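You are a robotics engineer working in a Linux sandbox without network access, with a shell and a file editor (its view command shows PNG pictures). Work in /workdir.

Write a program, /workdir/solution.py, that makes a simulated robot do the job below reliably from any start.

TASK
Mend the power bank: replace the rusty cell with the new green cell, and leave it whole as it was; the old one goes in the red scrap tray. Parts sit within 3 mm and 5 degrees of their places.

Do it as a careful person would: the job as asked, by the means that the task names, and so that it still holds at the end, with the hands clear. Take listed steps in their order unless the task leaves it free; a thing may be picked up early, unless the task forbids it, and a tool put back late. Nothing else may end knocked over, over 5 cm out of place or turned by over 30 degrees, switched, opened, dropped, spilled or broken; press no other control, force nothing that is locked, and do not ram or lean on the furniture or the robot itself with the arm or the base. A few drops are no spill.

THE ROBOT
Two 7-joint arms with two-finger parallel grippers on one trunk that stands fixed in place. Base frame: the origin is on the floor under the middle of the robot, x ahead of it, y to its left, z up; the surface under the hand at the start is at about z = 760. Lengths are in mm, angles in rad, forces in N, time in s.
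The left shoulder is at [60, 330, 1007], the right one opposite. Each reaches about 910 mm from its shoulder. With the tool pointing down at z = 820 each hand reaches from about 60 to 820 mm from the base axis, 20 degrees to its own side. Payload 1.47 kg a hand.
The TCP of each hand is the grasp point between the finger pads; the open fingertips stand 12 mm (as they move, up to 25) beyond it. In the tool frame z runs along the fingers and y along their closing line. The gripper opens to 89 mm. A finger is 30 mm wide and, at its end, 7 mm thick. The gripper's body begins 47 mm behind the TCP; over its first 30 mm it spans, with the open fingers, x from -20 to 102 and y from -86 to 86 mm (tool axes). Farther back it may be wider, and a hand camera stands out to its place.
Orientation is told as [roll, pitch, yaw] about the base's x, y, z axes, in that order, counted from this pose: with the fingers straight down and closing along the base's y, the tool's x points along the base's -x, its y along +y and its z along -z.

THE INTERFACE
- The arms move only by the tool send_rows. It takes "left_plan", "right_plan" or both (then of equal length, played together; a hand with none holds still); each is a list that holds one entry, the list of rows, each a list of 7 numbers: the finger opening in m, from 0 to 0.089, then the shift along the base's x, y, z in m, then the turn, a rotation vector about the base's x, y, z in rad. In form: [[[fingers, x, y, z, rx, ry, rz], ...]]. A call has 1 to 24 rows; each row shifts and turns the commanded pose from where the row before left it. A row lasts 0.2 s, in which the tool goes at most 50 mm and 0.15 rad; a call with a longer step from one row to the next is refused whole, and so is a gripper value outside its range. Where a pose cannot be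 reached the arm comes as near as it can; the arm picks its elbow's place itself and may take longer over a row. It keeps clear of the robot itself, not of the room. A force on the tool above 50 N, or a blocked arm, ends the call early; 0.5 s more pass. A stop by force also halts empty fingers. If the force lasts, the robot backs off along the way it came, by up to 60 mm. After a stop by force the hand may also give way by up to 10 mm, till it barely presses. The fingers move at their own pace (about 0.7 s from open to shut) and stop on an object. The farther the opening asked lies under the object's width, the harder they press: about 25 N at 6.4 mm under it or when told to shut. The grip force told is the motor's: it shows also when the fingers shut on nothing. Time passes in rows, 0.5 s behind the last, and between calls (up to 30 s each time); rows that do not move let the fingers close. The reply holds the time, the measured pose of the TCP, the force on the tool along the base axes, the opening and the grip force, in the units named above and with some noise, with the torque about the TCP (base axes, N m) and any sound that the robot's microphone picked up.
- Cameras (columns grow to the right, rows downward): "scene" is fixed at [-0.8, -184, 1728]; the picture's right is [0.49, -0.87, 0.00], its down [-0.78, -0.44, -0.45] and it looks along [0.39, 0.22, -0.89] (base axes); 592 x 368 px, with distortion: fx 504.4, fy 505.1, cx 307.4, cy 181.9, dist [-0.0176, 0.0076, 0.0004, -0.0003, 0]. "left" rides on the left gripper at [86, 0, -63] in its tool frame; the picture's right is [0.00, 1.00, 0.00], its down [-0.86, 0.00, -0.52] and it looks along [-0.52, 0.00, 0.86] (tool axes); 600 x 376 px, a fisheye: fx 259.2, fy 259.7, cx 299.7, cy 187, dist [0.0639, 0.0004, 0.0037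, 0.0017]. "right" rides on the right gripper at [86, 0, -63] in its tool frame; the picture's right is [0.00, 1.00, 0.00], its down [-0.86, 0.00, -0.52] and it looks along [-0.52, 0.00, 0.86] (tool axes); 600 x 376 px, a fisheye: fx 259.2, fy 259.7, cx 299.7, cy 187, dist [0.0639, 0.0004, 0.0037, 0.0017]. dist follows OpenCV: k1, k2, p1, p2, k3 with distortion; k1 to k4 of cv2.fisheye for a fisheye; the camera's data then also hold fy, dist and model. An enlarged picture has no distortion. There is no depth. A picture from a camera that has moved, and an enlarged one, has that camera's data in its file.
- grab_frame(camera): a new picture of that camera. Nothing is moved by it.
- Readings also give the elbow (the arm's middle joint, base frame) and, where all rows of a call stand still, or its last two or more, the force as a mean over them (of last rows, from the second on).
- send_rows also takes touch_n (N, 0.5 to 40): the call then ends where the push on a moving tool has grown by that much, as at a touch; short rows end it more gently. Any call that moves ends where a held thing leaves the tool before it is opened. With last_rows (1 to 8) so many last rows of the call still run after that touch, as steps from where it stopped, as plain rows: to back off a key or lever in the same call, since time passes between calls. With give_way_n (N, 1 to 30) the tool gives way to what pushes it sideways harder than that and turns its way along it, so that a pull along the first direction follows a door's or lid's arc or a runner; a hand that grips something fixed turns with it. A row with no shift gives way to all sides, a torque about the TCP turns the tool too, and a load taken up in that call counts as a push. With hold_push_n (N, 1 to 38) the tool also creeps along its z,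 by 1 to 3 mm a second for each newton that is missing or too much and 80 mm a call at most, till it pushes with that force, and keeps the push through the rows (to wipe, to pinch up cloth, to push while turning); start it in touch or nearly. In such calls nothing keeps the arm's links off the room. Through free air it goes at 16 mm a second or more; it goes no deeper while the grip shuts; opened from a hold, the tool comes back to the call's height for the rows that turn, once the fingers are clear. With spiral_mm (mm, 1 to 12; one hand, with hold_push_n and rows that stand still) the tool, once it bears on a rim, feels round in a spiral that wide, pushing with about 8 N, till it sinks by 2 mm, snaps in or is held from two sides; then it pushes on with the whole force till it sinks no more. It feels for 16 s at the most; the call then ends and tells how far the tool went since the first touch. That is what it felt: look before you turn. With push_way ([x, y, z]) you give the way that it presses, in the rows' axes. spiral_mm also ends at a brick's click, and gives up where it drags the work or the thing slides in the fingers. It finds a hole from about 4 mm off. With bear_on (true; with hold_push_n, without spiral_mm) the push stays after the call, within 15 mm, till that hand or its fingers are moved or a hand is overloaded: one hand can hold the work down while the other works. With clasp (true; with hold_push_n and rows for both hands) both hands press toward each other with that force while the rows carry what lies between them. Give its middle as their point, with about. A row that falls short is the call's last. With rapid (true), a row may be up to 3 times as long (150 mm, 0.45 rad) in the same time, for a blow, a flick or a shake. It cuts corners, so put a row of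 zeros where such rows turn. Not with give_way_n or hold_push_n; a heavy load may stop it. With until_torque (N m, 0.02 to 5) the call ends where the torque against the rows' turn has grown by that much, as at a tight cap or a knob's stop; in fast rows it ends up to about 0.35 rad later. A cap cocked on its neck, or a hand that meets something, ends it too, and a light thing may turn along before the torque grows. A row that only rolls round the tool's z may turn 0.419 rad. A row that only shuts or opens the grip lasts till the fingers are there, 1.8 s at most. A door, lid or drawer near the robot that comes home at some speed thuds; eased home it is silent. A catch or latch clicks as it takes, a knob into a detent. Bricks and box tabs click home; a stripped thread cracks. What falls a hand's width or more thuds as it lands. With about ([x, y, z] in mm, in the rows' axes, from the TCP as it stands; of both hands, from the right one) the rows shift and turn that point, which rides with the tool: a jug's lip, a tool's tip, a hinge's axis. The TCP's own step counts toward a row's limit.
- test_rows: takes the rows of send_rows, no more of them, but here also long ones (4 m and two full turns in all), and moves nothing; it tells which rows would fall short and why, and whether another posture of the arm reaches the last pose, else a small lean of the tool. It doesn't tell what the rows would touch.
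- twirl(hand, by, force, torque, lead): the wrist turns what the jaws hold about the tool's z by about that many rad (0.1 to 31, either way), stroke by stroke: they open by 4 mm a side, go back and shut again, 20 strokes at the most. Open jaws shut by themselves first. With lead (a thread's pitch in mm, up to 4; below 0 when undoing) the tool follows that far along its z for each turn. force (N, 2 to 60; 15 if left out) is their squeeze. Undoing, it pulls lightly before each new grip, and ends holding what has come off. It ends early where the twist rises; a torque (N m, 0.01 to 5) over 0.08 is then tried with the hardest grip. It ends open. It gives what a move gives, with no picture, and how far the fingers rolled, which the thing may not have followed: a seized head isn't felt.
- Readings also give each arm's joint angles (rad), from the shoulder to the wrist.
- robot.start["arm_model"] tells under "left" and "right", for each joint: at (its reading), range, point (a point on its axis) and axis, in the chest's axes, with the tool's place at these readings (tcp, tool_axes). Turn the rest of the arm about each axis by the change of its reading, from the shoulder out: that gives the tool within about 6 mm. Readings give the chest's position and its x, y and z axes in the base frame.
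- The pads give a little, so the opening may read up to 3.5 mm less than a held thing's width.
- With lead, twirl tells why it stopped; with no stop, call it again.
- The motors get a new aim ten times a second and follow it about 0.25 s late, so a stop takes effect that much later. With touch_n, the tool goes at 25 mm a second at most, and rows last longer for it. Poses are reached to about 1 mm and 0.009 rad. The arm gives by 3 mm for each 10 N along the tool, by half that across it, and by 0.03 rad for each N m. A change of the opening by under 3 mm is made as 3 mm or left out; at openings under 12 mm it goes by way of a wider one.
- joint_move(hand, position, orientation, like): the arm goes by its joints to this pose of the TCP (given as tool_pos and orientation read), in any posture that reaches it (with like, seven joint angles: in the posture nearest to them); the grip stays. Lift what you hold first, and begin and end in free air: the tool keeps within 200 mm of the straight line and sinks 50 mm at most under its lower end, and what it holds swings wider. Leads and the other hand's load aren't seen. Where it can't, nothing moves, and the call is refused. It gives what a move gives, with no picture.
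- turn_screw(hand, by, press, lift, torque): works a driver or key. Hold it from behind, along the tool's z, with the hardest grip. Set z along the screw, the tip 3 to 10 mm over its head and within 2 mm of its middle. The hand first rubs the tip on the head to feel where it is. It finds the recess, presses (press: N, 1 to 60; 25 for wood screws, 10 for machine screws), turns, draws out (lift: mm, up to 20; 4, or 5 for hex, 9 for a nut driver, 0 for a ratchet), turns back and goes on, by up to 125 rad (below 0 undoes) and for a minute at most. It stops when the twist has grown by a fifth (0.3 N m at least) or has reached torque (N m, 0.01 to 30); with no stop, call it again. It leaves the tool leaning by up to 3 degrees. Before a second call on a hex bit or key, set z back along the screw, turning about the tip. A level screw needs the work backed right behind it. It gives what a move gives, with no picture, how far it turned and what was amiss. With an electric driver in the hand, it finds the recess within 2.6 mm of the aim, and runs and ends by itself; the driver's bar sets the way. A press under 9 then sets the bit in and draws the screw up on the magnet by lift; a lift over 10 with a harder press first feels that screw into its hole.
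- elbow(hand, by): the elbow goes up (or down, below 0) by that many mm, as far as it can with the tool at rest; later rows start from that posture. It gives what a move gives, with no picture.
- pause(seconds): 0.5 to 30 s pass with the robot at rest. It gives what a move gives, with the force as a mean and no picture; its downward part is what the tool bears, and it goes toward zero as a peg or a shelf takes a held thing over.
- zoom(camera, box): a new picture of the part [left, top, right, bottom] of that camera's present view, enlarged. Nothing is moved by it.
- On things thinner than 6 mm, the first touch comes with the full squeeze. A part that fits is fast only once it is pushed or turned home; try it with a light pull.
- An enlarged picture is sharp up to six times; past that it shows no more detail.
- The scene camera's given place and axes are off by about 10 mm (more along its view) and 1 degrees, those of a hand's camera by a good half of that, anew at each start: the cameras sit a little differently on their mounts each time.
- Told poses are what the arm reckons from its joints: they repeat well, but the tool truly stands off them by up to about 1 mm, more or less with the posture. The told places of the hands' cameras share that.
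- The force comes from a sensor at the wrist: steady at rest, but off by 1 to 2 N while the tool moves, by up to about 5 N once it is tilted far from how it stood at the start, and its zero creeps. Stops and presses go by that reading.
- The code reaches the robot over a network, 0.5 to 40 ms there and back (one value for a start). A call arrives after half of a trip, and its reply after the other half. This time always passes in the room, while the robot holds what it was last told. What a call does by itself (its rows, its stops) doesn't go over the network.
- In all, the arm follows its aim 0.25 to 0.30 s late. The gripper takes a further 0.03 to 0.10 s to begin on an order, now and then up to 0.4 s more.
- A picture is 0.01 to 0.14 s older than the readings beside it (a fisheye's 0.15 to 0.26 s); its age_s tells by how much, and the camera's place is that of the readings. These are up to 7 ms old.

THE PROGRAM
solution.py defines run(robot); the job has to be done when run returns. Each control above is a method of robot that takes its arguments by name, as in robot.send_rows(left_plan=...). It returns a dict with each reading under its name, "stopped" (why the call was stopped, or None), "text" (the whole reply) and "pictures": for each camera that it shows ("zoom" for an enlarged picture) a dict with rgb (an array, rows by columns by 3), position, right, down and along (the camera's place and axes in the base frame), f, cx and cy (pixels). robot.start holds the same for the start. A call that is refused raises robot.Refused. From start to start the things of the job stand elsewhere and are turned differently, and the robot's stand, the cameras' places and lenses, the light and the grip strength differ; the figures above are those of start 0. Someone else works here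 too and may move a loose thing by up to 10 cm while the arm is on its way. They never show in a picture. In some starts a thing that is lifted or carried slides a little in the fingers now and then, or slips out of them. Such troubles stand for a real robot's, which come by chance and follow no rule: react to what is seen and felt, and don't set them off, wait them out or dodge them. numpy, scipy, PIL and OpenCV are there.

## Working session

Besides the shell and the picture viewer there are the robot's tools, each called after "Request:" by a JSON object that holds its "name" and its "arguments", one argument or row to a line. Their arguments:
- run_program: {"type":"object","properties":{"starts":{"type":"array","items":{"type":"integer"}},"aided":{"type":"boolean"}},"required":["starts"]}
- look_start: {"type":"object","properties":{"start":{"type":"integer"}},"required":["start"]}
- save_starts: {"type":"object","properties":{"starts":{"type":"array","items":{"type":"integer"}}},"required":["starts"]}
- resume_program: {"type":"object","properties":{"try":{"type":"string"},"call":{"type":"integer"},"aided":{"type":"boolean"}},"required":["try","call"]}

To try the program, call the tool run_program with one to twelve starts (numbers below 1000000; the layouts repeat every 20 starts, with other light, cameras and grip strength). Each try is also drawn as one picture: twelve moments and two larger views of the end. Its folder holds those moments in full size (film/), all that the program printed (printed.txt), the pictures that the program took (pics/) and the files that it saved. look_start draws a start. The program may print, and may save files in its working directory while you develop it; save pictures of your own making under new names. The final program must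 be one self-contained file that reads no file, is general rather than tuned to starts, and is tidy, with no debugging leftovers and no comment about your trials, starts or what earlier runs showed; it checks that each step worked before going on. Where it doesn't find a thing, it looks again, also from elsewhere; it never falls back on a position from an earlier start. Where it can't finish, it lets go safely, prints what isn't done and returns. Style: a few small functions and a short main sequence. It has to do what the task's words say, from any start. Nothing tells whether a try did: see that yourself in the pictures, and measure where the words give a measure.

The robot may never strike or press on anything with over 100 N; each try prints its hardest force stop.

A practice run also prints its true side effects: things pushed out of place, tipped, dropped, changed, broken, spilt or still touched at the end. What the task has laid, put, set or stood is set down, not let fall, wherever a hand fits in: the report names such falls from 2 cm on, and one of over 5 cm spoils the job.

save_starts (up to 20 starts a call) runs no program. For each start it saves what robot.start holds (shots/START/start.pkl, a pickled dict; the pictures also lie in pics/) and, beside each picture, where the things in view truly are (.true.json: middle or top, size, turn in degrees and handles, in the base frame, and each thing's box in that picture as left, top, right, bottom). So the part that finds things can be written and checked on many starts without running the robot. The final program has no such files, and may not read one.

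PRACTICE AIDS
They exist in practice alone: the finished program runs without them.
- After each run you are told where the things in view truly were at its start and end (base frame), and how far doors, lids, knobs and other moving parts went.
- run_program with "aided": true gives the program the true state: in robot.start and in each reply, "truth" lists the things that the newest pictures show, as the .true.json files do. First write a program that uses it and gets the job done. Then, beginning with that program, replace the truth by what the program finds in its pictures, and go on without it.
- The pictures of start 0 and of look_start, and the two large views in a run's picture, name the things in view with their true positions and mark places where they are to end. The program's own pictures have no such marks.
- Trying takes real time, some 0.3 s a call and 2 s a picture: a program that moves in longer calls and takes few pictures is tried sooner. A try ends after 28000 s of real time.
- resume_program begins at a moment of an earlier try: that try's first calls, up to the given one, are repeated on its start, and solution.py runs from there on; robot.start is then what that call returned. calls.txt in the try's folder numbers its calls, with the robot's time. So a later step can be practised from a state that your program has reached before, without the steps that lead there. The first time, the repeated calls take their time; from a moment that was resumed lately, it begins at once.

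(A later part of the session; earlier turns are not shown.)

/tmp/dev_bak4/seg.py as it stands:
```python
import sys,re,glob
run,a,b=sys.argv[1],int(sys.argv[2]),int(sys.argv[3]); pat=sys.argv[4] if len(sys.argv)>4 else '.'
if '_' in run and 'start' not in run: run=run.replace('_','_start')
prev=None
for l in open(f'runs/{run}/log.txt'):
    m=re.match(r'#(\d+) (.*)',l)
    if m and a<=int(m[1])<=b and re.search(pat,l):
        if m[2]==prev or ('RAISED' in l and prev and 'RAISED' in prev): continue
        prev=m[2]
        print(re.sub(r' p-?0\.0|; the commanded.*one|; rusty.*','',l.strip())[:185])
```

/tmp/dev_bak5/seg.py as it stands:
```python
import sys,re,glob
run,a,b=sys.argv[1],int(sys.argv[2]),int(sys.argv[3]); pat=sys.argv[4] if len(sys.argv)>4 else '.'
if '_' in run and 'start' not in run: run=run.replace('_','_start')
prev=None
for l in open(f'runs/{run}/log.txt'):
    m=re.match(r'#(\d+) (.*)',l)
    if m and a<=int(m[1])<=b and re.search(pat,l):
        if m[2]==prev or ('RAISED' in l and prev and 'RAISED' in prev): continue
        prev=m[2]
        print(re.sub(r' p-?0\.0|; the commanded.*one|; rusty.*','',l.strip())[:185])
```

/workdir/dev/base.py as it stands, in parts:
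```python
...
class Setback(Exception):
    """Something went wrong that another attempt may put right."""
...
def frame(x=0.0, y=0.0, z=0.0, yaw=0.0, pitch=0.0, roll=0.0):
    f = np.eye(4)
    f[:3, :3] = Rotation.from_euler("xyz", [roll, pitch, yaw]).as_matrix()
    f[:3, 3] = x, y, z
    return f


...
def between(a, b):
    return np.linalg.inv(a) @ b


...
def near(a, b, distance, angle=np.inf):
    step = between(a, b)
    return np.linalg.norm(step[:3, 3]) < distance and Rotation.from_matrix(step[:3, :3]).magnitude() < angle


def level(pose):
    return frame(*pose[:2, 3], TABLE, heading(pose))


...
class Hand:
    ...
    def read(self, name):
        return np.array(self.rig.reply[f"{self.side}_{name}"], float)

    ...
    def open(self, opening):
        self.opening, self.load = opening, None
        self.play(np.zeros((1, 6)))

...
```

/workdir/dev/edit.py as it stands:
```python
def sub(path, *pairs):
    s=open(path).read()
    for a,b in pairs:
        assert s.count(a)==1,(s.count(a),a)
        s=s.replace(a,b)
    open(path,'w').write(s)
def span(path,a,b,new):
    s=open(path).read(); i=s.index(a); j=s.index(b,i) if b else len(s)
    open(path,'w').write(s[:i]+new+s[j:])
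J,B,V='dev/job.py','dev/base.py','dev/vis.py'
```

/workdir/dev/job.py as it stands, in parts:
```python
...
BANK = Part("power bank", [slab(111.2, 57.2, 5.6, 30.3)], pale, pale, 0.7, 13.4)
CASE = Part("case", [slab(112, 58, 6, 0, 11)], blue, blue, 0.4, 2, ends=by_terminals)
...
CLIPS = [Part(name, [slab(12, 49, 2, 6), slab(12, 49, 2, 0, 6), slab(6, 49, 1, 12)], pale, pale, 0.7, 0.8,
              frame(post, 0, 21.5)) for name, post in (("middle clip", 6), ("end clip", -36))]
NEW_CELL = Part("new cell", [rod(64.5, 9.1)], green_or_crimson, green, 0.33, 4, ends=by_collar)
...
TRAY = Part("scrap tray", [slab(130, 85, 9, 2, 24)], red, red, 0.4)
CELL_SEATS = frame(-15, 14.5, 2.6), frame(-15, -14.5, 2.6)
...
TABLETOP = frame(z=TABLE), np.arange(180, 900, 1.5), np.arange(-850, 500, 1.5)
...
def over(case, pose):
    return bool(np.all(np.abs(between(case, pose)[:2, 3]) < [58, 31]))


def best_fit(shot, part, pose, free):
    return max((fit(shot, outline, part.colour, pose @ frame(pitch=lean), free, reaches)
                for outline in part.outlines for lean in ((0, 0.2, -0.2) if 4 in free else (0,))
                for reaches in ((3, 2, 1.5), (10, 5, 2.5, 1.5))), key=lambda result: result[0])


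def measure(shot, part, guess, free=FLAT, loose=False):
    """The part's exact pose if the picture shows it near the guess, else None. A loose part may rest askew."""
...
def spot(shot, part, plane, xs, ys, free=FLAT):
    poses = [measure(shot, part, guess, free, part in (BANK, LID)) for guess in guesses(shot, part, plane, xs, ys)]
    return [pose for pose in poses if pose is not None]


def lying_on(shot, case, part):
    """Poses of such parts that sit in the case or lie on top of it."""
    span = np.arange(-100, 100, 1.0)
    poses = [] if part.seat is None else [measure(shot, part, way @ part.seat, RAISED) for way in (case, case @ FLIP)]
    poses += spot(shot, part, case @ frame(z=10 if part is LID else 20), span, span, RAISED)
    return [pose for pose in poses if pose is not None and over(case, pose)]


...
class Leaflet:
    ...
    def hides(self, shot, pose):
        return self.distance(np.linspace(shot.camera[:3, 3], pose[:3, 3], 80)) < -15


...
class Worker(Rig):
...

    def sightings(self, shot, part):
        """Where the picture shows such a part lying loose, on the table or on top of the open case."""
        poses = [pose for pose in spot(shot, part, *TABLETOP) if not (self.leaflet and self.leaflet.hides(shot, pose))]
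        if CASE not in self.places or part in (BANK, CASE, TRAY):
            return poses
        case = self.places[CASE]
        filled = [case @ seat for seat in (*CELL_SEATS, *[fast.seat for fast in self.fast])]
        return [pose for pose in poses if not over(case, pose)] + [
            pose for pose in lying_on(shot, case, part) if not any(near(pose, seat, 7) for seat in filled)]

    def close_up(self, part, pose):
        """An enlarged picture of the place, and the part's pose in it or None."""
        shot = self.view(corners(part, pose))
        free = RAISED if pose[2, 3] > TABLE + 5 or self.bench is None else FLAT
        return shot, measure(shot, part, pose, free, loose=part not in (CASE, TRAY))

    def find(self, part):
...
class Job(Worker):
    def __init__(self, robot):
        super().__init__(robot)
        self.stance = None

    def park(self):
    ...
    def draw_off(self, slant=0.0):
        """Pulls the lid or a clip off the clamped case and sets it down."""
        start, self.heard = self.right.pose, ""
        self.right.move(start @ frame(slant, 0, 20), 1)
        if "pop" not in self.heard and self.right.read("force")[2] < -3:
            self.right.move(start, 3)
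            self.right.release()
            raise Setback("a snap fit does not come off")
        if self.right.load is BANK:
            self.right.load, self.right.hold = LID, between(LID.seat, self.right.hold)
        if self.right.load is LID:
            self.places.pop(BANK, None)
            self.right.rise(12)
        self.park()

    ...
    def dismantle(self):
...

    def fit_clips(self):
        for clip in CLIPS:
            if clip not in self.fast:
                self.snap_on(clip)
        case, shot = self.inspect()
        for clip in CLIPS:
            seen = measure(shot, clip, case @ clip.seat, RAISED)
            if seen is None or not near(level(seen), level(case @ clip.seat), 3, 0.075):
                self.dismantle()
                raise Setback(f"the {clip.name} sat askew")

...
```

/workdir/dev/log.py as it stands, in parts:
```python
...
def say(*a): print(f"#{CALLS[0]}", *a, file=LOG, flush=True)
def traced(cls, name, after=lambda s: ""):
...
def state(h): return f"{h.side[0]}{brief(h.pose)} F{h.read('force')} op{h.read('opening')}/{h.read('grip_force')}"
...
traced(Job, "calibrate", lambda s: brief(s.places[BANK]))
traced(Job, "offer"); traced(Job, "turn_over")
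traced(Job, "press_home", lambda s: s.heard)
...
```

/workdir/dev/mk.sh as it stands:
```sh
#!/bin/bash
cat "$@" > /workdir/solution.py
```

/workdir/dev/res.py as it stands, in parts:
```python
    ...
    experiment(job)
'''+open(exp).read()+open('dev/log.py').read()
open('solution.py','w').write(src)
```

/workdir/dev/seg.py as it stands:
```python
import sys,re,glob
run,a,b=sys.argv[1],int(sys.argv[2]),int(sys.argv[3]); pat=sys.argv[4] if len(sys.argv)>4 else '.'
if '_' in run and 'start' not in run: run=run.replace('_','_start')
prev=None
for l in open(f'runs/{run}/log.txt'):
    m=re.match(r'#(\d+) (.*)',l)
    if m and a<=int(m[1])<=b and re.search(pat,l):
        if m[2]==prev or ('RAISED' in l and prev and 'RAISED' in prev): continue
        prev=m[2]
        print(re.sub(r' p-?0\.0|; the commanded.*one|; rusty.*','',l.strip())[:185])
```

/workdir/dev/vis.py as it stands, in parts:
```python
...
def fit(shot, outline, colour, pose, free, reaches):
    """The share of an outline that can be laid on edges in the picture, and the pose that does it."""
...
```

View /workdir/runs/037_start45/film.png

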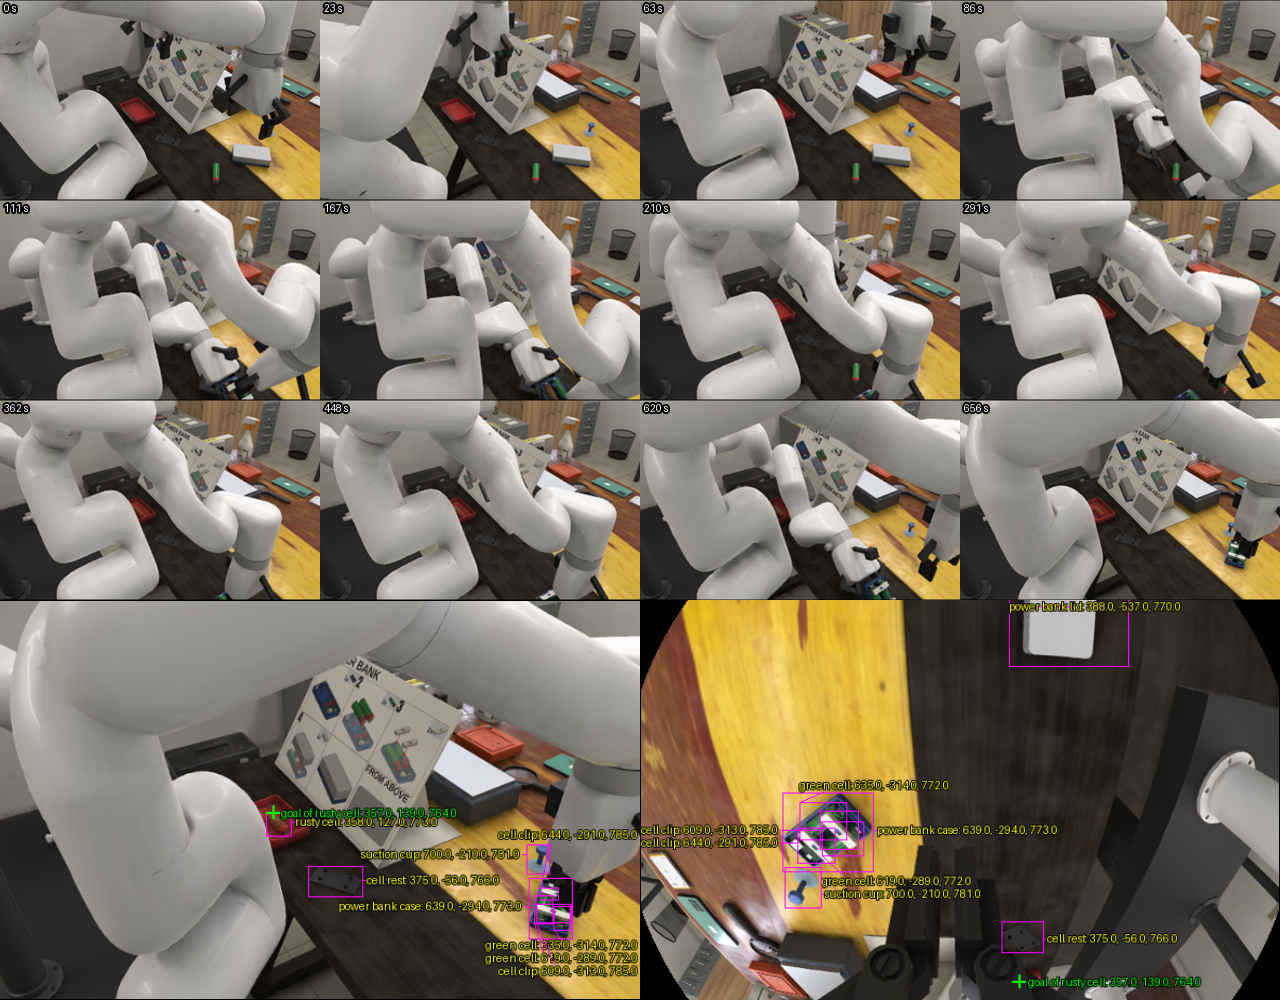

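```bash
cd /workdir && python dev/seg.py 037_45 373 481 '^(?!.*(travel|contents|measure \[(lid|end|middle)))' | cut -c1-200
```

```text
#373 recover [] -> None
#377 truth case [390 -389 807] -90/30; green [375 -376 813] -90/31; green [405 -376 813] -90/31; clip [390 -363 835] -90/30; clip [390 -400 814] -90/30; lid [388 -537 770] -90/0
#381 truth case [390 -388 811] -90/30; green [375 -375 817] -90/31; green [405 -375 817] -90/31; clip [390 -363 839] -90/30; clip [390 -399 818] -90/30; lid [388 -537 770] -90/0
#391 feel [(388.1 -392.6 830.9 y90.1) 3] -> 0.3 r(387.3 -392.2 831.2 y90.1 p0.1) F[ 0.9 -2.1  1.7] op62.1/0.0
#392 grip [middle clip (388.0 -392.6 807.3 y-89.9)] -> None r(388.9 -392.3 832.0 y90.0 p0.3) F[ 1.7 -2.3  1.9] op48.8/25.4
#392 seize [middle clip (388.0 -392.6 807.3 y-89.9) (388.1 -392.6 830.9 y90.1)] -> True (-0.3 -0.0 24.7 y-180.0) clear 264
#392 take [middle clip] -> None
#393 reply 530.1 ['stopped in row 6 (right hand): the held thing left the tool'] [445.5, -457.1, 830.4]
#393 lower [(482.5 -497.1 760.0 y-90.0)] RAISED the middle clip slipped out of the fingers
#395 recover [] -> None
#399 truth case [394 -389 808] -87/41; green [379 -379 816] -87/41; green [409 -377 816] -87/41; clip [393 -370 840] -87/41; clip [395 -401 813] -87/41; lid [388 -537 770] -90/0
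#399 measure [case (393.3 -380.3 798.0 y90.6 p-23.4)] 4 -> None 0.39 0.29
#401 truth case [394 -389 808] -87/41; green [379 -379 816] -87/41; green [408 -377 816] -87/41; clip [393 -370 840] -87/41; clip [395 -401 813] -87/41; lid [388 -537 770] -90/0
#404 truth case [394 -389 808] -87/41; green [380 -379 816] -87/41; green [409 -377 816] -87/41; clip [394 -370 840] -87/41; clip [395 -401 813] -87/41; lid [388 -537 770] -90/0
#409 truth case [394 -389 808] -87/41; green [380 -379 816] -87/41; green [409 -377 816] -87/41; clip [394 -370 840] -87/41; clip [395 -401 813] -87/41; lid [388 -537 770] -90/0
#409 measure [case (866.2 -796.0 760.0 y90.0)] 3 -> None 0.00 0.00
#409 measure [case (410.7 -399.5 760.0 y21.5)] 3 -> None 0.00 0.19
#412 truth case [394 -389 808] -87/41; green [380 -379 816] -87/41; green [409 -377 816] -87/41; clip [394 -370 840] -87/41; clip [395 -401 813] -87/41; lid [388 -537 770] -90/0
#412 measure [case (399.8 -386.5 760.0 y90.0)] 3 -> None 0.00 0.36
#415 truth case [394 -389 808] -87/41; green [380 -379 816] -87/41; green [409 -377 816] -87/41; clip [394 -370 840] -87/41; clip [395 -401 813] -87/41; lid [388 -537 770] -90/0
#415 measure [case (419.0 -436.2 760.0 y3.2)] 3 -> None 0.00 0.00
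#419 truth case [394 -389 808] -87/41; green [380 -379 816] -87/41; green [409 -377 816] -87/41; clip [394 -370 840] -87/41; clip [395 -401 813] -87/41; lid [388 -537 770] -90/0
#419 find [case] RAISED the case is nowhere to be seen
#420 recover [] -> None
#424 truth case [394 -389 808] -87/41; green [380 -379 816] -87/41; green [409 -377 816] -87/41; clip [394 -370 840] -87/41; clip [395 -401 813] -87/41; lid [388 -537 770] -90/0
#424 measure [case (393.4 -380.3 798.1 y90.6 p-23.4)] 4 -> None 0.39 0.30
#426 truth case [394 -389 808] -87/41; green [380 -379 816] -87/41; green [409 -377 816] -87/41; clip [394 -370 840] -87/41; clip [395 -401 813] -87/41; lid [388 -537 770] -90/0
#434 truth case [394 -389 808] -87/41; green [380 -379 816] -87/41; green [409 -377 816] -87/41; clip [394 -370 840] -87/41; clip [395 -401 813] -87/41; lid [388 -537 770] -90/0
#434 measure [case (409.9 -399.4 760.0 y19.4)] 3 -> None 0.00 0.23
#437 truth case [394 -389 808] -87/41; green [380 -379 816] -87/41; green [409 -377 816] -87/41; clip [394 -370 840] -87/41; clip [395 -401 813] -87/41; lid [388 -537 770] -90/0
#437 measure [case (400.5 -384.7 760.0 y91.2)] 3 -> None 0.00 0.33
#440 truth case [394 -389 808] -87/41; green [380 -379 816] -87/41; green [409 -377 816] -87/41; clip [394 -370 840] -87/41; clip [395 -401 813] -87/41; lid [388 -537 770] -90/0
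#440 measure [case (867.0 -791.5 760.0 y90.0)] 3 -> None 0.00 0.00
#440 measure [case (418.5 -436.8 760.0 y180.0)] 3 -> None 0.00 0.00
#444 truth case [394 -389 808] -87/41; green [380 -379 816] -87/41; green [409 -377 816] -87/41; clip [394 -370 840] -87/41; clip [395 -401 813] -87/41; lid [388 -537 770] -90/0
#444 find [case] RAISED the case is nowhere to be seen
#445 recover [] -> None
#449 truth case [394 -389 808] -87/41; green [380 -379 816] -87/41; green [409 -377 816] -87/41; clip [394 -370 840] -87/41; clip [395 -401 813] -87/41; lid [388 -537 770] -90/0
#449 measure [case (393.4 -380.3 798.1 y90.6 p-23.4)] 4 -> (394.4 -377.2 793.4 y-91.6 p23.4) 0.44 0.29
#453 truth case [394 -389 808] -87/41; green [380 -379 816] -87/41; green [409 -377 816] -87/41; clip [394 -370 840] -87/41; clip [395 -401 813] -87/41; lid [388 -537 770] -90/0
#458 truth case [394 -389 808] -87/41; green [380 -379 816] -87/41; green [409 -377 816] -87/42; clip [394 -370 840] -87/41; clip [395 -401 813] -87/41; lid [388 -537 770] -90/0
#460 find [middle clip] -> (395.6 -402.0 810.5 y-88.3 p23.4)
#464 truth case [394 -389 808] -87/41; green [380 -379 816] -87/41; green [409 -377 816] -87/42; clip [394 -370 840] -87/41; clip [395 -401 813] -87/41; lid [388 -537 770] -90/0
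#471 feel [(394.8 -409.4 830.8 y94.4 p-23.3) 3] -> 0.4 r(395.0 -409.2 831.3 y94.3 p-23.2) F[-0.2  0.  -0.2] op62.1/0.1
#472 grip [middle clip (394.9 -400.1 809.2 y-85.6 p23.3)] -> None r(395.4 -409.3 831.2 y94.6 p-23.2) F[-0.2  0.1  0.5] op49.3/25.4
#472 seize [middle clip (394.9 -400.1 809.2 y-85.6 p23.3) (394.8 -409.4 830.8 y94.4 p-23.3)] -> True (-0.2 0.0 23.9 y180.0) clear 312
#472 take [middle clip (394.2 -383.2 781.5 y-91.6)] -> None
#473 reply 641.1 ['stopped in row 5 (left hand): the held thing left the tool'] [482.3, -402.4, 843.2]
#473 bring [middle clip (394.2 -383.2 781.5 y-91.6)] RAISED the middle clip slipped out of the fingers
#479 recover [] -> None
```

```bash
cd /workdir && python dev/seg.py 037_47 45 280 'truth|reply|draw_off|clamp|grip|RAISED|measure \[(case|power)' | cut -c1-170
```

```text
#45 truth case [423 -142 773] -143/0; green [566 -229 769] -112/0; lid [423 -142 780] -143/0
#45 measure [power bank (423.4 -142.1 760.0 y36.7)] 3 -> (423.0 -142.4 760.0 y37.1) 0.99 1.00
#53 grip [power bank (423.0 -142.4 760.0 y37.1)] -> None r(423.5 -142.2 793.9 y-142.9 p-0.2) F[ 0.1 -0.1  0. ] op58.0/27.8
#60 truth case [419 -353 814] 90/26; green [566 -229 769] -112/0; lid [419 -356 821] 90/26
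#60 measure [power bank (418.8 -345.8 802.1 y-89.5 p25.9)] 5 -> (418.7 -346.3 802.1 y-89.5 p25.6) 0.94 0.93 0.42 0.74 0.00 0.00
#63 grip [case (418.7 -346.3 802.1 y90.5 p-25.6)] -> None l(419.3 -327.7 801.6 y90.7 p64.5) F[3.7 1.5 2.5] op58.0/27.9
#63 clamp [] -> None
#67 draw_off [] RAISED a snap fit does not come off
#76 grip [case (417.3 -346.5 802.1 y90.4 p-25.8)] -> None r(416.9 -384.9 809.9 y90.2 p-25.6) F[ 0.3 -0.6  0. ] op58.0/27.7
#93 truth case [419 -348 773] 90/0; green [566 -229 769] -112/0; lid [419 -348 780] 90/0
#93 measure [power bank (419.0 -348.2 806.9 y-89.3 p25.7)] 4 -> None 0.00 0.21 0.00 0.19 0.21 0.29 0.00 0.00
#95 truth case [419 -348 773] 90/0; green [566 -229 769] -112/0; lid [419 -348 780] 90/0
#95 measure [power bank (419.2 -349.8 760.0 y90.0)] 3 -> (419.2 -346.4 760.0 y90.2) 1.00 1.00
#95 measure [power bank (886.9 -108.5 760.0 y118.5)] 3 -> (888.0 -110.3 758.8 y119.6 p-0.6) 0.49 0.45 0.87 0.77 0.39 0.00 0.00 0.47
#95 measure [power bank (420.0 -346.0 760.0 y90.0)] 3 -> (419.2 -346.4 760.0 y90.0) 1.00 1.00
#97 truth case [419 -348 773] 90/0; green [566 -229 769] -112/0; lid [419 -348 780] 90/0
#97 measure [power bank (419.2 -346.4 760.0 y90.0)] 3 -> (419.0 -345.9 760.0 y89.7) 0.97 0.97
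#101 truth case [419 -348 773] 90/0; green [566 -229 769] -112/0; lid [419 -348 780] 90/0
#101 measure [power bank (419.2 -346.4 760.0 y-90.0)] 3 -> (418.8 -346.9 760.0 y-89.6) 1.00 0.99
#106 grip [power bank (418.8 -346.9 760.0 y-89.6)] -> None r(418.4 -346.9 794.9 y90.8 p-0.4) F[ 0.5  0.  -0.1] op58.0/27.3
#112 truth case [419 -354 815] 89/25; green [566 -229 769] -112/0; lid [419 -357 822] 89/25
#112 measure [power bank (419.0 -347.2 803.6 y-90.2 p25.7)] 5 -> (418.8 -347.7 803.3 y-90.4 p25.3) 0.93 0.93 0.42 0.74 0.00 0.39
#115 grip [case (418.8 -347.7 803.3 y89.6 p-25.3)] -> None l(419.9 -328.6 802.6 y89.9 p64.7) F[3.8 1.1 2.1] op58.0/27.9
#115 clamp [] -> None
#116 reply 166.9 ['heard: pop'] [419.3, -370.2, 854.4]
#123 draw_off [] -> None
#127 truth case [417 -355 815] 89/26; green [566 -229 769] -112/0; green [402 -369 807] 89/28; clip [416 -393 810] 89/26; clip [417 -355 828] 89/26; lid [419 -507 770] 90
#127 measure [case (417.4 -348.9 803.6 y89.4 p-25.5)] 5 -> (416.9 -349.1 803.7 y89.4 p-24.2) 1.00 1.00 0.59 0.74 0.72 1.00
#135 grip [case (417.4 -348.9 803.6 y89.4 p-25.5)] -> None r(416.9 -386.0 812.7 y89.5 p-25.2) F[-0.1 -0.3  0.5] op58.0/27.4
#151 truth case [419 -347 773] 90/0; green [566 -229 769] -112/0; green [404 -363 772] 90/10; clip [419 -383 785] 90/0; clip [419 -341 785] 90/0; lid [419 -507 770] 90/0
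#151 measure [case (419.1 -346.5 760.0 y90.1)] 3 -> (419.1 -346.6 760.0 y90.1) 1.00 1.00
#160 grip [case (419.1 -346.6 760.0 y-89.9)] -> None r(418.9 -316.6 784.1 y-89.9) F[0.2 0.  0.4] op58.0/27.6
#169 grip [case (419.2 -346.3 802.0 y90.0 p-25.7)] -> None l(419.9 -328.1 801.2 y90.2 p64.4) F[3.7 1.6 2.2] op58.0/27.6
#169 clamp [] -> None
#175 truth case [418 -353 814] -90/26; green [566 -229 769] -112/0; green [432 -340 818] -90/27; clip [418 -326 840] -90/26; clip [418 -364 822] -90/26; lid [419 -507 770
#175 measure [case (418.5 -346.8 802.0 y89.7 p-25.8)] 5 -> (417.6 -347.3 802.5 y-90.2 p24.3) 1.00 1.00 0.62 0.65 1.00 1.00
#181 grip [end clip (417.6 -323.3 836.9 y89.8 p-25.8)] -> None r(417.4 -332.6 856.6 y89.5 p-25.6) F[ 0.8 -0.3  0.3] op48.8/27.7
#182 reply 287.2 ['heard: pop'] [417.4, -334.4, 878.3]
#188 draw_off [7.1] -> None
#192 truth case [418 -353 814] -90/25; green [566 -229 769] -112/0; green [432 -340 818] -90/27; clip [418 -364 822] -90/25; lid [419 -507 770] 90/0
#192 measure [case (418.5 -346.8 802.0 y89.7 p-25.8)] 5 -> (417.7 -347.3 802.4 y-90.2 p23.6) 0.99 0.99 0.65 0.90 0.66 0.99
#200 grip [middle clip (417.8 -361.2 818.9 y89.7 p-25.8)] -> None r(417.1 -370.8 837.8 y89.7 p-26.0) F[ 2.1 -1.8  0.1] op48.8/28.0
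#201 reply 329.4 ['heard: pop'] [416.5, -386.1, 853.2]
#208 draw_off [-7.6] -> None
#212 truth case [417 -354 814] -90/26; green [566 -229 769] -112/0; green [432 -341 819] -90/28; lid [419 -507 770] 90/0
#212 measure [case (418.5 -346.8 802.0 y89.8 p-25.8)] 5 -> (417.5 -347.3 802.5 y-90.1 p24.8) 1.00 1.00 0.61 0.89 1.00 1.00
#227 truth case [420 -348 806] -90/26; green [566 -229 769] -112/0; green [435 -335 811] -90/27; lid [419 -507 770] 90/0
#227 measure [case (421.4 -341.6 793.7 y89.9 p-25.4)] 5 -> (420.4 -342.3 794.6 y-90.2 p24.2) 0.98 0.99 0.57 0.70 0.99 0.99
#242 truth case [423 -344 798] -90/25; green [566 -229 769] -112/0; green [438 -330 803] -90/27; lid [419 -507 770] 90/0
#242 measure [case (423.5 -337.1 786.5 y89.7 p-24.7)] 5 -> (422.7 -337.5 787.2 y-90.3 p23.7) 0.99 1.00 0.54 0.88 1.00 1.00
#258 truth case [424 -341 795] -90/24; green [566 -229 769] -112/0; green [439 -328 800] -90/26; lid [419 -507 770] 90/0
#258 measure [case (425.0 -335.0 783.4 y89.8 p-24.0)] 5 -> (424.4 -335.2 784.4 y-90.2 p22.8) 1.00 1.00 0.57 1.00 1.00 1.00
#267 dismantle [] RAISED the case is not clear yet
#272 truth case [424 -341 795] -90/24; green [566 -229 769] -112/0; green [439 -328 800] -90/26; lid [419 -507 770] 90/0
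#272 measure [case (425.2 -334.8 783.4 y89.8 p-24.0)] 5 -> (424.5 -335.3 784.5 y-90.2 p22.6) 1.00 1.00 0.58 0.69 1.00 1.00
```

```bash
cd /workdir && python dev/seg.py 037_47 60 70 '.' | cut -c1-220; python dev/seg.py 037_47 209 230 '.' | cut -c1-200; sed -n 63,68p runs/037_start47/calls.txt
```

```text
#60 truth case [419 -353 814] 90/26; green [566 -229 769] -112/0; lid [419 -356 821] 90/26
#60 inhand power bank [ -0.4   0.  -12.5] yaw -1 tilt 26 hold (0.5 -0.0 33.9 y180.0)
#60 measure [power bank (418.8 -345.8 802.1 y-89.5 p25.9)] 5 -> (418.7 -346.3 802.1 y-89.5 p25.6) 0.94 0.93 0.42 0.74 0.00 0.00
#60 check_hold [] ->  (0.2 0.2 33.7 y-179.9 p-0.3)
#60 travel [(419.2 -361.4 832.3 y90.1 p-26.1)] -> None clear 278 j7 0.853 elbow 1301.0
#62 feel [(418.5 -328.7 802.2 y90.5 p64.4) 4] -> 0.2 l(418.0 -327.9 801.2 y90.3 p64.4) F[ 1.8 -0.4  2.2] op76.0/0.0
#63 grip [case (418.7 -346.3 802.1 y90.5 p-25.6)] -> None l(419.3 -327.7 801.6 y90.7 p64.5) F[3.7 1.5 2.5] op58.0/27.9
#63 clamp [] -> None
#67 draw_off [] RAISED a snap fit does not come off
#68 recover [] -> None
#210 travel [(417.6 -374.4 916.4 y89.8 p-25.8)] -> None clear 291 j7 1.035 elbow 1303.1
#212 truth case [417 -354 814] -90/26; green [566 -229 769] -112/0; green [432 -341 819] -90/28; lid [419 -507 770] 90/0
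#212 measure [case (418.5 -346.8 802.0 y89.8 p-25.8)] 5 -> (417.5 -347.3 802.5 y-90.1 p24.8) 1.00 1.00 0.61 0.89 1.00 1.00
#212 measure [lid (418.4 -351.1 811.0 y89.8 p-25.8)] 4 -> None 0.00 0.33
#212 measure [lid (418.4 -351.1 811.0 y-90.2 p25.8)] 4 -> None 0.00 0.33
#212 measure [lid (420.5 -287.7 841.7 y180.0 p0.4)] 4 -> None 0.28 0.25 0.25 0.30 0.23 0.17 0.26 0.37
#212 measure [lid (422.5 -283.2 843.9 y180.0 p0.4)] 4 -> None 0.00 0.42 0.18 0.33 0.21 0.29 0.36 0.39
#212 measure [end clip (418.3 -388.5 805.6 y89.8 p-25.8)] 4 -> None 0.00 0.23 0.00 0.27 0.00 0.00
#212 measure [end clip (418.3 -323.7 837.0 y-90.2 p25.8)] 4 -> None 0.31 0.35 0.29 0.36 0.28 0.27
#212 measure [end clip (403.3 -340.1 827.3 y180.0 p0.4)] 4 -> (401.6 -330.3 819.7 y-179.8 p0.4) 0.49 0.49 0.48 0.44 0.93 0.93
#212 measure [end clip (431.3 -340.7 827.2 y180.0 p0.4)] 4 -> None 0.67 0.43 0.44 0.42 0.64 0.77
#212 measure [end clip (512.1 -323.6 836.1 y160.2 p-7.4)] 4 -> None 0.17 0.39 0.13 0.17 0.00 0.18
#212 measure [middle clip (418.3 -350.7 823.9 y89.8 p-25.8)] 4 -> None 0.23 0.23 0.26 0.26 0.21 0.19
#212 measure [middle clip (418.3 -361.5 818.7 y-90.2 p25.8)] 4 -> None 0.27 0.16 0.24 0.19 0.16 0.00
#212 measure [middle clip (403.3 -340.1 827.3 y180.0 p0.4)] 4 -> (401.6 -330.3 819.7 y-179.8 p0.4) 0.49 0.49 0.48 0.44 0.93 0.93
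#212 measure [middle clip (431.3 -340.7 827.2 y180.0 p0.4)] 4 -> None 0.67 0.43 0.44 0.42 0.64 0.77
#212 measure [middle clip (512.1 -323.6 836.1 y160.2 p-7.4)] 4 -> None 0.17 0.39 0.13 0.17 0.00 0.18
#222 feel [(401.4 -339.7 839.1 y0.2 p-0.4) 3] -> 10.4 r(401.6 -344.2 848.4 y-0.2 p-0.6) F[ 0.5 -2.  -1.6] op60.4/0.1
#223 seize [end clip (401.6 -330.3 819.7 y0.2 p-0.4) (401.4 -339.7 839.1 y0.2 p-0.4)] -> False (-0.4 0.0 21.1 y-0.0) clear 249
#225 travel [(420.4 -368.5 908.3 y89.9 p-25.4)] -> None clear 285 j7 1.026 elbow 1303.9
#227 truth case [420 -348 806] -90/26; green [566 -229 769] -112/0; green [435 -335 811] -90/27; lid [419 -507 770] 90/0
#227 measure [case (421.4 -341.6 793.7 y89.9 p-25.4)] 5 -> (420.4 -342.3 794.6 y-90.2 p24.2) 0.98 0.99 0.57 0.70 0.99 0.99
#227 measure [lid (421.3 -345.9 802.7 y89.9 p-25.4)] 4 -> None 0.00 0.35
#227 measure [lid (421.3 -345.9 802.7 y-90.1 p25.4)] 4 -> None 0.00 0.35
#227 measure [lid (423.2 -282.3 833.0 y-179.9 p0.5)] 4 -> None 0.28 0.23 0.24 0.28 0.19 0.21 0.25 0.41
#227 measure [lid (425.2 -277.3 835.4 y-179.9 p0.5)] 4 -> None 0.19 0.00 0.17 0.18 0.21 0.30 0.33 0.38
#227 measure [lid (420.2 -276.4 835.8 y-179.9 p0.5)] 4 -> None 0.17 0.24 0.19 0.33 0.24 0.33 0.29 0.33
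#227 measure [end clip (421.3 -383.4 797.6 y89.9 p-25.4)] 4 -> None 0.00 0.28 0.00 0.27 0.00 0.00
#227 measure [end clip (421.2 -318.4 828.6 y-90.1 p25.4)] 4 -> None 0.38 0.36 0.36 0.32 0.28 0.27
#227 measure [end clip (406.7 -334.4 819.1 y-179.9 p0.5)] 4 -> (404.6 -326.1 812.1 y-179.6 p0.6) 0.49 0.38 0.49 0.42 0.64 0.93
#227 measure [end clip (434.2 -328.1 822.4 y-179.9 p0.5)] 4 -> None 0.58 0.44 0.47 0.43 0.77 0.51
#227 measure [end clip (433.7 -326.3 823.2 y-179.9 p0.5)] 4 -> None 0.38 0.46 0.36 0.43 0.64 0.54
#227 measure [end clip (511.7 -307.1 833.1 y-179.9 p0.5)] 4 -> None 0.00 0.33 0.00 0.17 0.15 0.12
#227 measure [middle clip (421.2 -345.5 815.7 y89.9 p-25.4)] 4 -> None 0.21 0.22 0.19 0.21 0.16 0.00
#227 measure [middle clip (421.2 -356.3 810.5 y-90.1 p25.4)] 4 -> None 0.25 0.00 0.23 0.23 0.10 0.00
#227 measure [middle clip (406.7 -334.4 819.1 y-179.9 p0.5)] 4 -> (404.6 -326.1 812.1 y-179.6 p0.6) 0.49 0.38 0.49 0.42 0.64 0.93
#227 measure [middle clip (434.2 -328.1 822.4 y-179.9 p0.5)] 4 -> None 0.58 0.44 0.47 0.43 0.77 0.51
#227 measure [middle clip (433.7 -326.3 823.2 y-179.9 p0.5)] 4 -> None 0.38 0.46 0.36 0.43 0.64 0.54
#227 measure [middle clip (511.7 -307.1 833.1 y-179.9 p0.5)] 4 -> None 0.00 0.33 0.00 0.17 0.15 0.12
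63 88.0 s send_rows
64 92.8 s send_rows
65 94.4 s send_rows
66 95.9 s send_rows
67 97.1 s send_rows
68 98.1 s send_rows
```

```bash
cd /workdir && python dev/seg.py 037_48 55 260 'truth|reply|draw_off|clamp|grip|RAISED|measure \[(case|power)' | cut -c1-190; python dev/seg.py 037_48 400 480 'truth|reply|draw_off|clamp|grip|RAISED|press|measure \[(case|power)' | cut -c1-190
```

```text
#61 truth case [482 -349 814] -90/26; green [457 -116 769] -29/0; lid [482 -352 821] -90/26
#61 measure [power bank (481.9 -342.5 801.7 y-89.7 p25.7)] 5 -> (482.0 -342.7 802.0 y-89.8 p25.8) 0.91 0.91 0.44 0.64 0.00 0.00
#64 grip [case (482.0 -342.7 802.0 y90.2 p-25.8)] -> None l(482.7 -325.2 802.7 y90.1 p64.2) F[0.6 0.5 0.1] op58.1/25.0
#64 clamp [] -> None
#65 reply 93.5 ['heard: pop'] [482.5, -366.6, 851.4]
#72 draw_off [] -> None
#76 truth case [482 -349 814] -90/26; green [457 -116 769] -29/0; green [496 -336 819] -90/27; clip [482 -321 840] -90/26; clip [482 -359 822] -90/26; lid [482 -503 770] -90/0
#76 measure [case (481.9 -342.6 802.1 y90.2 p-25.8)] 5 -> (482.1 -342.1 802.7 y-89.5 p25.3) 0.94 0.94 0.55 0.52 0.95 0.94
#84 grip [end clip (481.9 -319.1 837.7 y-89.6 p25.8)] -> None r(481.8 -328.3 857.6 y90.5 p-25.9) F[0.3 0.  0.1] op48.9/25.5
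#85 reply 129.9 ['heard: pop'] [482.3, -330.4, 879.3]
#91 draw_off [7.2] -> None
#95 truth case [482 -349 814] -90/26; green [457 -116 769] -29/0; green [496 -335 819] -90/27; clip [482 -359 822] -90/26; lid [482 -503 770] -90/0
#95 measure [case (481.9 -342.6 802.1 y90.2 p-25.8)] 5 -> (482.3 -342.7 803.4 y-89.8 p24.0) 0.98 0.97 0.55 0.64 0.98 0.98
#103 grip [middle clip (482.0 -356.9 819.4 y-89.6 p25.8)] -> None r(482.0 -366.5 839.0 y90.5 p-26.0) F[ 0.5  0.5 -0.1] op48.9/24.5
#104 reply 166.2 ['heard: pop'] [482.1, -382.5, 854.5]
#110 draw_off [-7.5] -> None
#114 truth case [482 -349 814] -90/26; green [457 -116 769] -29/0; green [496 -336 819] -90/27; lid [482 -503 770] -90/0
#114 measure [case (481.9 -342.6 802.1 y90.2 p-25.9)] 5 -> (482.2 -342.8 803.3 y-89.9 p23.8) 0.98 0.99 0.58 0.65 0.98 0.98
#125 grip [end clip (466.6 -328.8 821.6 y-179.8 p-0.2)] -> None r(467.5 -341.8 843.4 y-0.2 p-0.2) F[ 1.  -6.3  1.5] op46.7/24.8
#129 draw_off [1.8] RAISED a snap fit does not come off
#134 truth case [484 -345 809] -90/25; green [457 -116 769] -29/0; green [498 -332 814] -90/27; lid [482 -503 770] -90/0
#134 measure [case (483.8 -339.5 797.3 y90.1 p-25.5)] 5 -> (483.9 -339.8 798.1 y-89.8 p23.7) 1.00 1.00 0.59 0.66 1.00 1.00
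#144 grip [middle clip (469.6 -332.0 820.2 y-179.9 p-0.4)] -> None r(469.4 -341.8 840.4 y-0.2 p0.4) F[ 1.  -2.3  0.9] op46.7/24.8
#148 draw_off [0.2] RAISED a snap fit does not come off
#153 truth case [484 -343 805] -90/25; green [457 -116 769] -29/0; green [498 -330 810] -90/27; lid [482 -503 770] -90/0
#153 measure [case (483.9 -337.4 793.4 y90.1 p-25.0)] 5 -> (483.9 -337.9 794.2 y-89.8 p23.7) 1.00 1.00 0.56 0.67 1.00 1.00
#166 grip [middle clip (469.0 -325.5 813.8 y-179.9 p-0.4)] RAISED the middle clip is not between the fingers
#171 truth case [487 -337 797] -90/21; green [457 -116 769] -29/0; green [501 -324 801] -90/23; lid [482 -503 770] -90/0
#171 measure [case (486.0 -332.1 784.5 y90.2 p-24.7)] 5 -> (486.2 -332.6 785.4 y-89.8 p19.8) 0.96 0.96 0.68 0.68 0.70 0.96
#184 truth case [487 -336 795] -90/21; green [457 -116 769] -29/0; green [501 -323 799] -90/23; lid [482 -503 770] -90/0
#184 measure [case (486.3 -330.9 782.6 y90.2 p-24.7)] 5 -> (486.4 -331.5 783.3 y-89.7 p20.1) 0.99 0.98 0.69 0.98 0.68 0.98
#189 grip [case (486.3 -330.9 782.6 y90.2 p-24.7)] -> None r(486.7 -368.0 791.5 y89.8 p-24.6) F[0.4 0.2 0. ] op58.1/24.7
#206 truth case [482 -343 773] -90/0; green [457 -116 769] -29/0; green [497 -329 772] -90/9; lid [482 -503 770] -90/0
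#206 measure [case (481.7 -343.2 760.0 y90.2)] 3 -> (481.9 -343.3 760.0 y-89.7) 0.92 0.91
#215 grip [rusty cell (467.3 -328.4 762.6 y-89.7)] -> None r(467.1 -327.9 796.2 y-89.7 p-0.1) F[0.3 0.1 0.3] op18.1/17.2
#220 truth case [482 -344 773] -90/0; green [457 -116 769] -29/0; lid [482 -503 770] -90/0
#223 truth case [482 -344 773] -90/0; green [457 -116 769] -29/0; lid [482 -503 770] -90/0
#231 truth case [482 -344 773] -90/0; green [457 -116 769] -29/0; lid [482 -503 770] -90/0
#235 truth case [482 -344 773] -90/0; green [457 -116 769] -29/0; green [497 -329 772] -90/9; lid [482 -503 770] -90/0
#235 measure [case (481.9 -343.3 760.0 y-89.7)] 3 -> (481.3 -343.2 760.0 y-90.0) 0.93 0.93
#239 truth case [482 -344 773] -90/0; green [457 -116 769] -29/0; lid [482 -503 770] -90/0
#247 grip [new cell (456.9 -115.9 760.0 y-29.1)] -> None r(457.0 -115.2 789.1 y151.2 p0.3) F[0.1 0.4 0.4] op18.1/16.8
#251 truth case [482 -344 773] -90/0; green [557 -328 809] -90/1; green [497 -329 772] -90/9; lid [482 -503 770] -90/0
#251 measure [case (481.3 -343.2 760.0 y-90.0)] 4 -> (481.9 -343.2 759.8 y-90.3) 0.94 0.94
#253 truth case [482 -344 773] -90/0; green [557 -328 809] -90/1; green [497 -329 772] -90/9; lid [482 -503 770] -90/0
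#401 truth case [581 -537 779] -88/6; green [566 -523 776] -88/11; green [595 -522 776] -88/11; clip [581 -542 791] 90/6; lid [486 -527 770] -106/0
#404 truth case [581 -537 779] -88/6; green [566 -523 776] -88/11; green [595 -522 776] -88/11; clip [581 -542 791] 90/6; lid [486 -527 770] -106/0
#411 truth case [581 -537 779] -88/6; green [566 -523 776] -88/11; green [595 -522 776] -88/11; clip [581 -542 791] 90/6; clip [580 -545 763] -91/6; lid [486 -527 770] -106/0
#416 truth case [581 -537 779] -88/6; green [566 -523 776] -88/11; green [595 -522 776] -88/11; clip [581 -542 791] 90/6; lid [486 -527 770] -106/0
#418 truth case [581 -537 779] -88/6; green [566 -523 776] -88/11; green [595 -522 776] -88/11; clip [581 -542 791] 90/6; lid [486 -527 770] -106/0
#423 truth case [581 -537 779] -88/6; green [566 -523 776] -88/11; green [595 -522 776] -88/11; clip [581 -542 791] 90/6; lid [486 -527 770] -106/0
#430 truth case [581 -537 779] -88/6; green [566 -523 776] -88/11; green [595 -522 776] -88/11; clip [581 -542 791] 90/6; clip [580 -545 763] -91/6; lid [486 -527 770] -106/0
#435 truth case [581 -537 779] -88/6; green [566 -523 776] -88/11; green [595 -522 776] -88/11; clip [581 -542 791] 90/6; lid [486 -527 770] -106/0
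#437 truth case [581 -537 779] -88/6; green [566 -523 776] -88/11; green [595 -522 776] -88/11; clip [581 -542 791] 90/6; lid [486 -527 770] -106/0
#440 truth case [581 -537 779] -88/6; green [566 -523 776] -88/11; green [595 -522 776] -88/11; clip [581 -542 791] 90/6; lid [486 -527 770] -106/0
#447 truth case [581 -537 779] -88/6; green [566 -523 776] -88/11; green [595 -522 776] -88/11; clip [581 -542 791] 90/6; clip [580 -545 763] -91/6; lid [486 -527 770] -106/0
#452 truth case [581 -537 779] -88/6; green [566 -523 776] -88/11; green [595 -522 776] -88/11; clip [581 -542 791] 90/6; lid [486 -527 770] -106/0
#454 truth case [581 -537 779] -88/6; green [566 -523 776] -88/11; green [595 -522 776] -88/11; clip [581 -542 791] 90/6; lid [486 -527 770] -106/0
#466 grip [end clip (580.8 -541.0 787.3 y90.7)] -> None r(580.3 -541.4 811.1 y90.7 p-0.2) F[ 0.   0.5 -0.1] op49.1/24.9
#470 truth case [669 -505 791] 94/6; green [685 -519 789] 94/12; green [656 -521 788] 94/10; clip [669 -501 804] -87/6; clip [580 -545 763] -91/0; lid [486 -527 770] -106/0
#470 measure [case (581.4 -537.0 760.0 y-86.3)] 4 -> None 0.00 0.00
#470 bring [end clip (579.1 -501.1 781.5 y-86.3)] RAISED the case has been moved
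```

```bash
cd /workdir && grep -l "askew" runs/*/printed.txt; grep -c "does not come off" runs/0[23]*/printed.txt | grep -v ":0"; python dev/seg.py 037_48 260 404 'truth|reply|draw_off|clamp|grip|RAISED|press|find|lower|measure \[(case|power)' | sed 's/green \[[^;]*;//g' | cut -c1-170
```

```text
runs/022_start19/printed.txt:2
runs/033_start29/printed.txt:1
runs/037_start45/printed.txt:1
runs/037_start47/printed.txt:1
runs/037_start48/printed.txt:2
#267 truth case [484 -343 773] -89/0;   lid [482 -503 770] -90/0
#267 measure [case (481.3 -343.2 760.0 y-90.0)] 3 -> (483.5 -342.8 760.0 y-90.3) 0.66 0.64
#271 truth case [484 -343 773] -89/0;   lid [482 -503 770] -90/0
#273 truth case [484 -343 773] -89/0;   clip [577 -464 763] -90/0; lid [482 -503 770] -90/0
#275 find [middle clip] -> (576.6 -462.9 760.0 y90.2)
#279 truth case [484 -343 773] -89/0;   clip [577 -464 763] -90/0; lid [482 -503 770] -90/0
#285 grip [middle clip (576.9 -464.1 760.0 y90.2)] -> None r(576.8 -464.2 784.0 y90.4 p0.1) F[0.1 0.1 0. ] op48.9/24.7
#288 lower [(577.0 -463.0 760.0 y90.0)] -> -0.0
#294 truth case [484 -343 773] -89/0;   clip [578 -463 763] -90/0; lid [482 -503 770] -90/0
#294 measure [case (483.5 -342.8 760.0 y-90.3)] 3 -> (483.7 -342.7 760.0 y-90.1) 0.69 0.72
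#298 truth case [484 -343 773] -89/0;   clip [578 -463 763] -90/0; lid [482 -503 770] -90/0
#306 grip [middle clip (577.3 -462.5 760.0 y89.7)] -> None r(577.5 -463.2 783.0 y89.8 p0.1) F[0.1 0.2 0.2] op48.9/24.6
#310 truth case [484 -343 773] -89/0;   clip [574 -349 803] 90/1; lid [482 -503 770] -90/0
#310 measure [case (483.7 -342.7 760.0 y-90.1)] 4 -> (482.8 -342.5 759.9 y-91.1) 0.67 0.67
#312 truth case [484 -343 773] -89/0;   clip [574 -349 803] 90/1; clip [578 -544 763] -91/0; lid [482 -503 770] -90/0
#319 reply 497.2 ['heard: snap'] [484.5, -348.7, 804.9]
#319 press [(483.6 -348.9 797.5 y-90.1) 13] -> None r(484.5 -348.7 804.9 y-90.5 p0.1) F[-0.1 -0.1  1.1] op48.9/24.7
#324 press [(474.5 -348.8 788.0 y-90.5) 32] -> None r(484.0 -349.0 812.1 y-90.5 p-0.1) F[-0.4 -0.4  2.2] op0.0/19.3
#326 press_home [middle clip] -> None heard: snap
#330 truth case [485 -344 773] -89/0;   clip [485 -350 785] 89/0; lid [482 -503 770] -90/0
#335 truth case [485 -344 773] -89/0;   clip [485 -350 785] 89/0; clip [578 -544 763] -91/0; lid [482 -503 770] -90/0
#342 find [end clip] -> (487.8 -354.9 775.2 y90.0)
#347 truth case [485 -344 773] -89/0;   clip [485 -350 785] 89/0; clip [578 -544 763] -91/0; lid [482 -503 770] -90/0
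#358 grip [end clip (484.7 -349.2 781.8 y88.9)] -> None r(484.5 -349.5 805.5 y88.9 p0.2) F[-0.2  0.2  2.6] op48.9/24.8
#363 lower [(577.0 -463.0 760.0 y90.0)] -> 21.2
#369 lower [(577.0 -543.0 760.0 y90.0)] -> 18.6
#375 truth case [581 -537 779] -88/6;   clip [581 -542 791] 90/6; clip [580 -545 763] -91/6; lid [486 -527 770] -106/0
#375 measure [case (483.7 -342.7 760.0 y-90.1)] 3 -> None 0.00 0.00
#377 truth case [581 -537 779] -88/6;   lid [486 -527 770] -106/0
#380 truth case [581 -537 779] -88/6;   clip [581 -542 791] 90/6; lid [486 -527 770] -106/0
#385 measure [case (860.2 445.2 760.0 y90.0)] 3 -> None 0.19 0.31
#385 measure [case (879.0 290.0 760.0 y67.4)] 3 -> None 0.23 0.00
#388 truth case [581 -537 779] -88/6;   clip [581 -542 791] 90/6; lid [486 -527 770] -106/0
#388 measure [case (577.5 -543.8 760.0 y91.5)] 3 -> (581.0 -537.6 760.0 y-89.4) 0.75 0.81
#390 truth case [581 -537 779] -88/6;   clip [581 -542 791] 90/6; lid [486 -527 770] -106/0
#390 measure [case (581.0 -537.6 760.0 y-89.4)] 3 -> (582.5 -539.1 760.0 y-87.8) 0.47 0.48
#390 find [case] -> (581.0 -537.6 760.0 y-89.4)
#395 truth case [581 -537 779] -88/6;   clip [581 -542 791] 90/6; lid [486 -527 770] -106/0
#395 measure [case (581.0 -537.6 760.0 y-89.4)] 3 -> (581.4 -537.0 760.0 y-86.3) 0.61 0.44
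#399 truth case [581 -537 779] -88/6;   clip [581 -542 791] 90/6; lid [486 -527 770] -106/0
#401 truth case [581 -537 779] -88/6;   clip [581 -542 791] 90/6; lid [486 -527 770] -106/0
#404 truth case [581 -537 779] -88/6;   clip [581 -542 791] 90/6; lid [486 -527 770] -106/0
```

```bash
cd /workdir && python - <<'E'
exec(open('dev/edit.py').read())
sub(J,('''def best_fit(shot, part, pose, free):
    return max((fit(shot, outline, part.colour, pose @ frame(pitch=lean), free, reaches)
                for outline in part.outlines for lean''','''def best_fit(shot, part, pose, free):
    outlines = part.outlines[:2] if 2 in free else part.outlines      # a clip stands on edge on the table only
    return max((fit(shot, outline, part.colour, pose @ frame(pitch=lean), free, reaches)
                for outline in outlines for lean'''),
('''    return [pose for pose in poses if pose is not None and over(case, pose)]
''','''    return [pose for pose in poses if pose is not None and over(case, pose) and not gleam(pose)]
'''),
('''    """Poses of such parts that sit in the case or lie on top of it."""
''','''    """Poses of such parts that sit in the case or lie on top of it."""
    def gleam(pose):
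        x, _, z = between(case, pose)[:3, 3]
        return part in CLIPS and abs(x) < 30 and z < 17

'''),
('''    def sightings(self, shot, part):
        """Where the picture shows such a part lying loose, on the table or on top of the open case."""
        poses = [pose for pose in spot(shot, part, *TABLETOP) if not (self.leaflet and self.leaflet.hides(shot, pose))]
        if CASE not in self.places or part in (BANK, CASE, TRAY):
            return poses
        case = self.places[CASE]
        filled = [case @ seat for seat in (*CELL_SEATS, *[fast.seat for fast in self.fast])]
        return [pose for pose in poses if not over(case, pose)] + [
            pose for pose in lying_on(shot, case, part) if not any(near(pose, seat, 7) for seat in filled)]
''','''    def sightings(self, shot, part):
        """Where the picture shows such a part lying on the table or on top of the open case."""
        poses = [pose for pose in spot(shot, part, *TABLETOP) if not (self.leaflet and self.leaflet.hides(shot, pose))]
        if CASE not in self.places or part in (BANK, CASE, TRAY):
            return poses
        case = self.places[CASE]
        return [pose for pose in poses if not over(case, pose)] + lying_on(shot, case, part)

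    def built_in(self, part, pose):
        """Whether what was seen there is a cell or a clip that sits in the case."""
        seats = [clip.seat for clip in self.fast] if part in CLIPS else CELL_SEATS if part is NEW_CELL else []
        return any(near(pose, level(self.places[CASE]) @ seat, 5 if part in CLIPS else 7) for seat in seats)
'''),
('''        """An enlarged picture of the place, and the part's pose in it or None."""''','''        """An enlarged picture of the place, and the pose of the loose part in it or None."""'''),
('''        return shot, measure(shot, part, pose, free, loose=part not in (CASE, TRAY))
''','''        seen = measure(shot, part, pose, free, loose=part not in (CASE, TRAY))
        return shot, None if seen is None or (CASE in self.places and self.built_in(part, seen)) else seen
'''),
('''    def fit_clips(self):
        for clip''','''    def fit_clips(self):
        if self.askew:
            self.dismantle()
            self.askew = False
        for clip'''),
('''            if seen is None or not near(level(seen), level(case @ clip.seat), 3, 0.075):
                self.dismantle()
                raise Setback(f"the {clip.name} sat askew")''','''            if seen is None or not near(level(seen), level(case @ clip.seat), 8, 0.075):
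                self.askew = True
                raise Setback(f"the {clip.name} sits askew")'''),
("        self.stance = None\n","        self.stance, self.askew = None, False\n"),
('''        self.right.move(start @ frame(slant, 0, 20), 1)
        if "pop" not in self.heard and self.right.read("force")[2] < -3:
''','''        for height in (20, 28):
            self.right.move(start @ frame(slant * height / 20, 0, height), 1)
            if "pop" in self.heard or self.right.read("force")[2] > -3:
                break
        else:
'''),
)
sub('dev/log.py',('traced(Job, "offer")','''_move = Hand.move
def move(self, goal, step=30.0, *a, **k):
    r = _move(self, goal, step, *a, **k)
    if step == 1 and not k: say("pull", state(self), state(self.rig.left), self.rig.left.read("moment"))
    return r
Hand.move = move
traced(Job, "offer")'''))
E
dev/mk.sh dev/base.py dev/vis.py dev/job.py dev/m1.py dev/log.py; python -c "import solution"; rm -f log.txt
```

```text
(no output)
```

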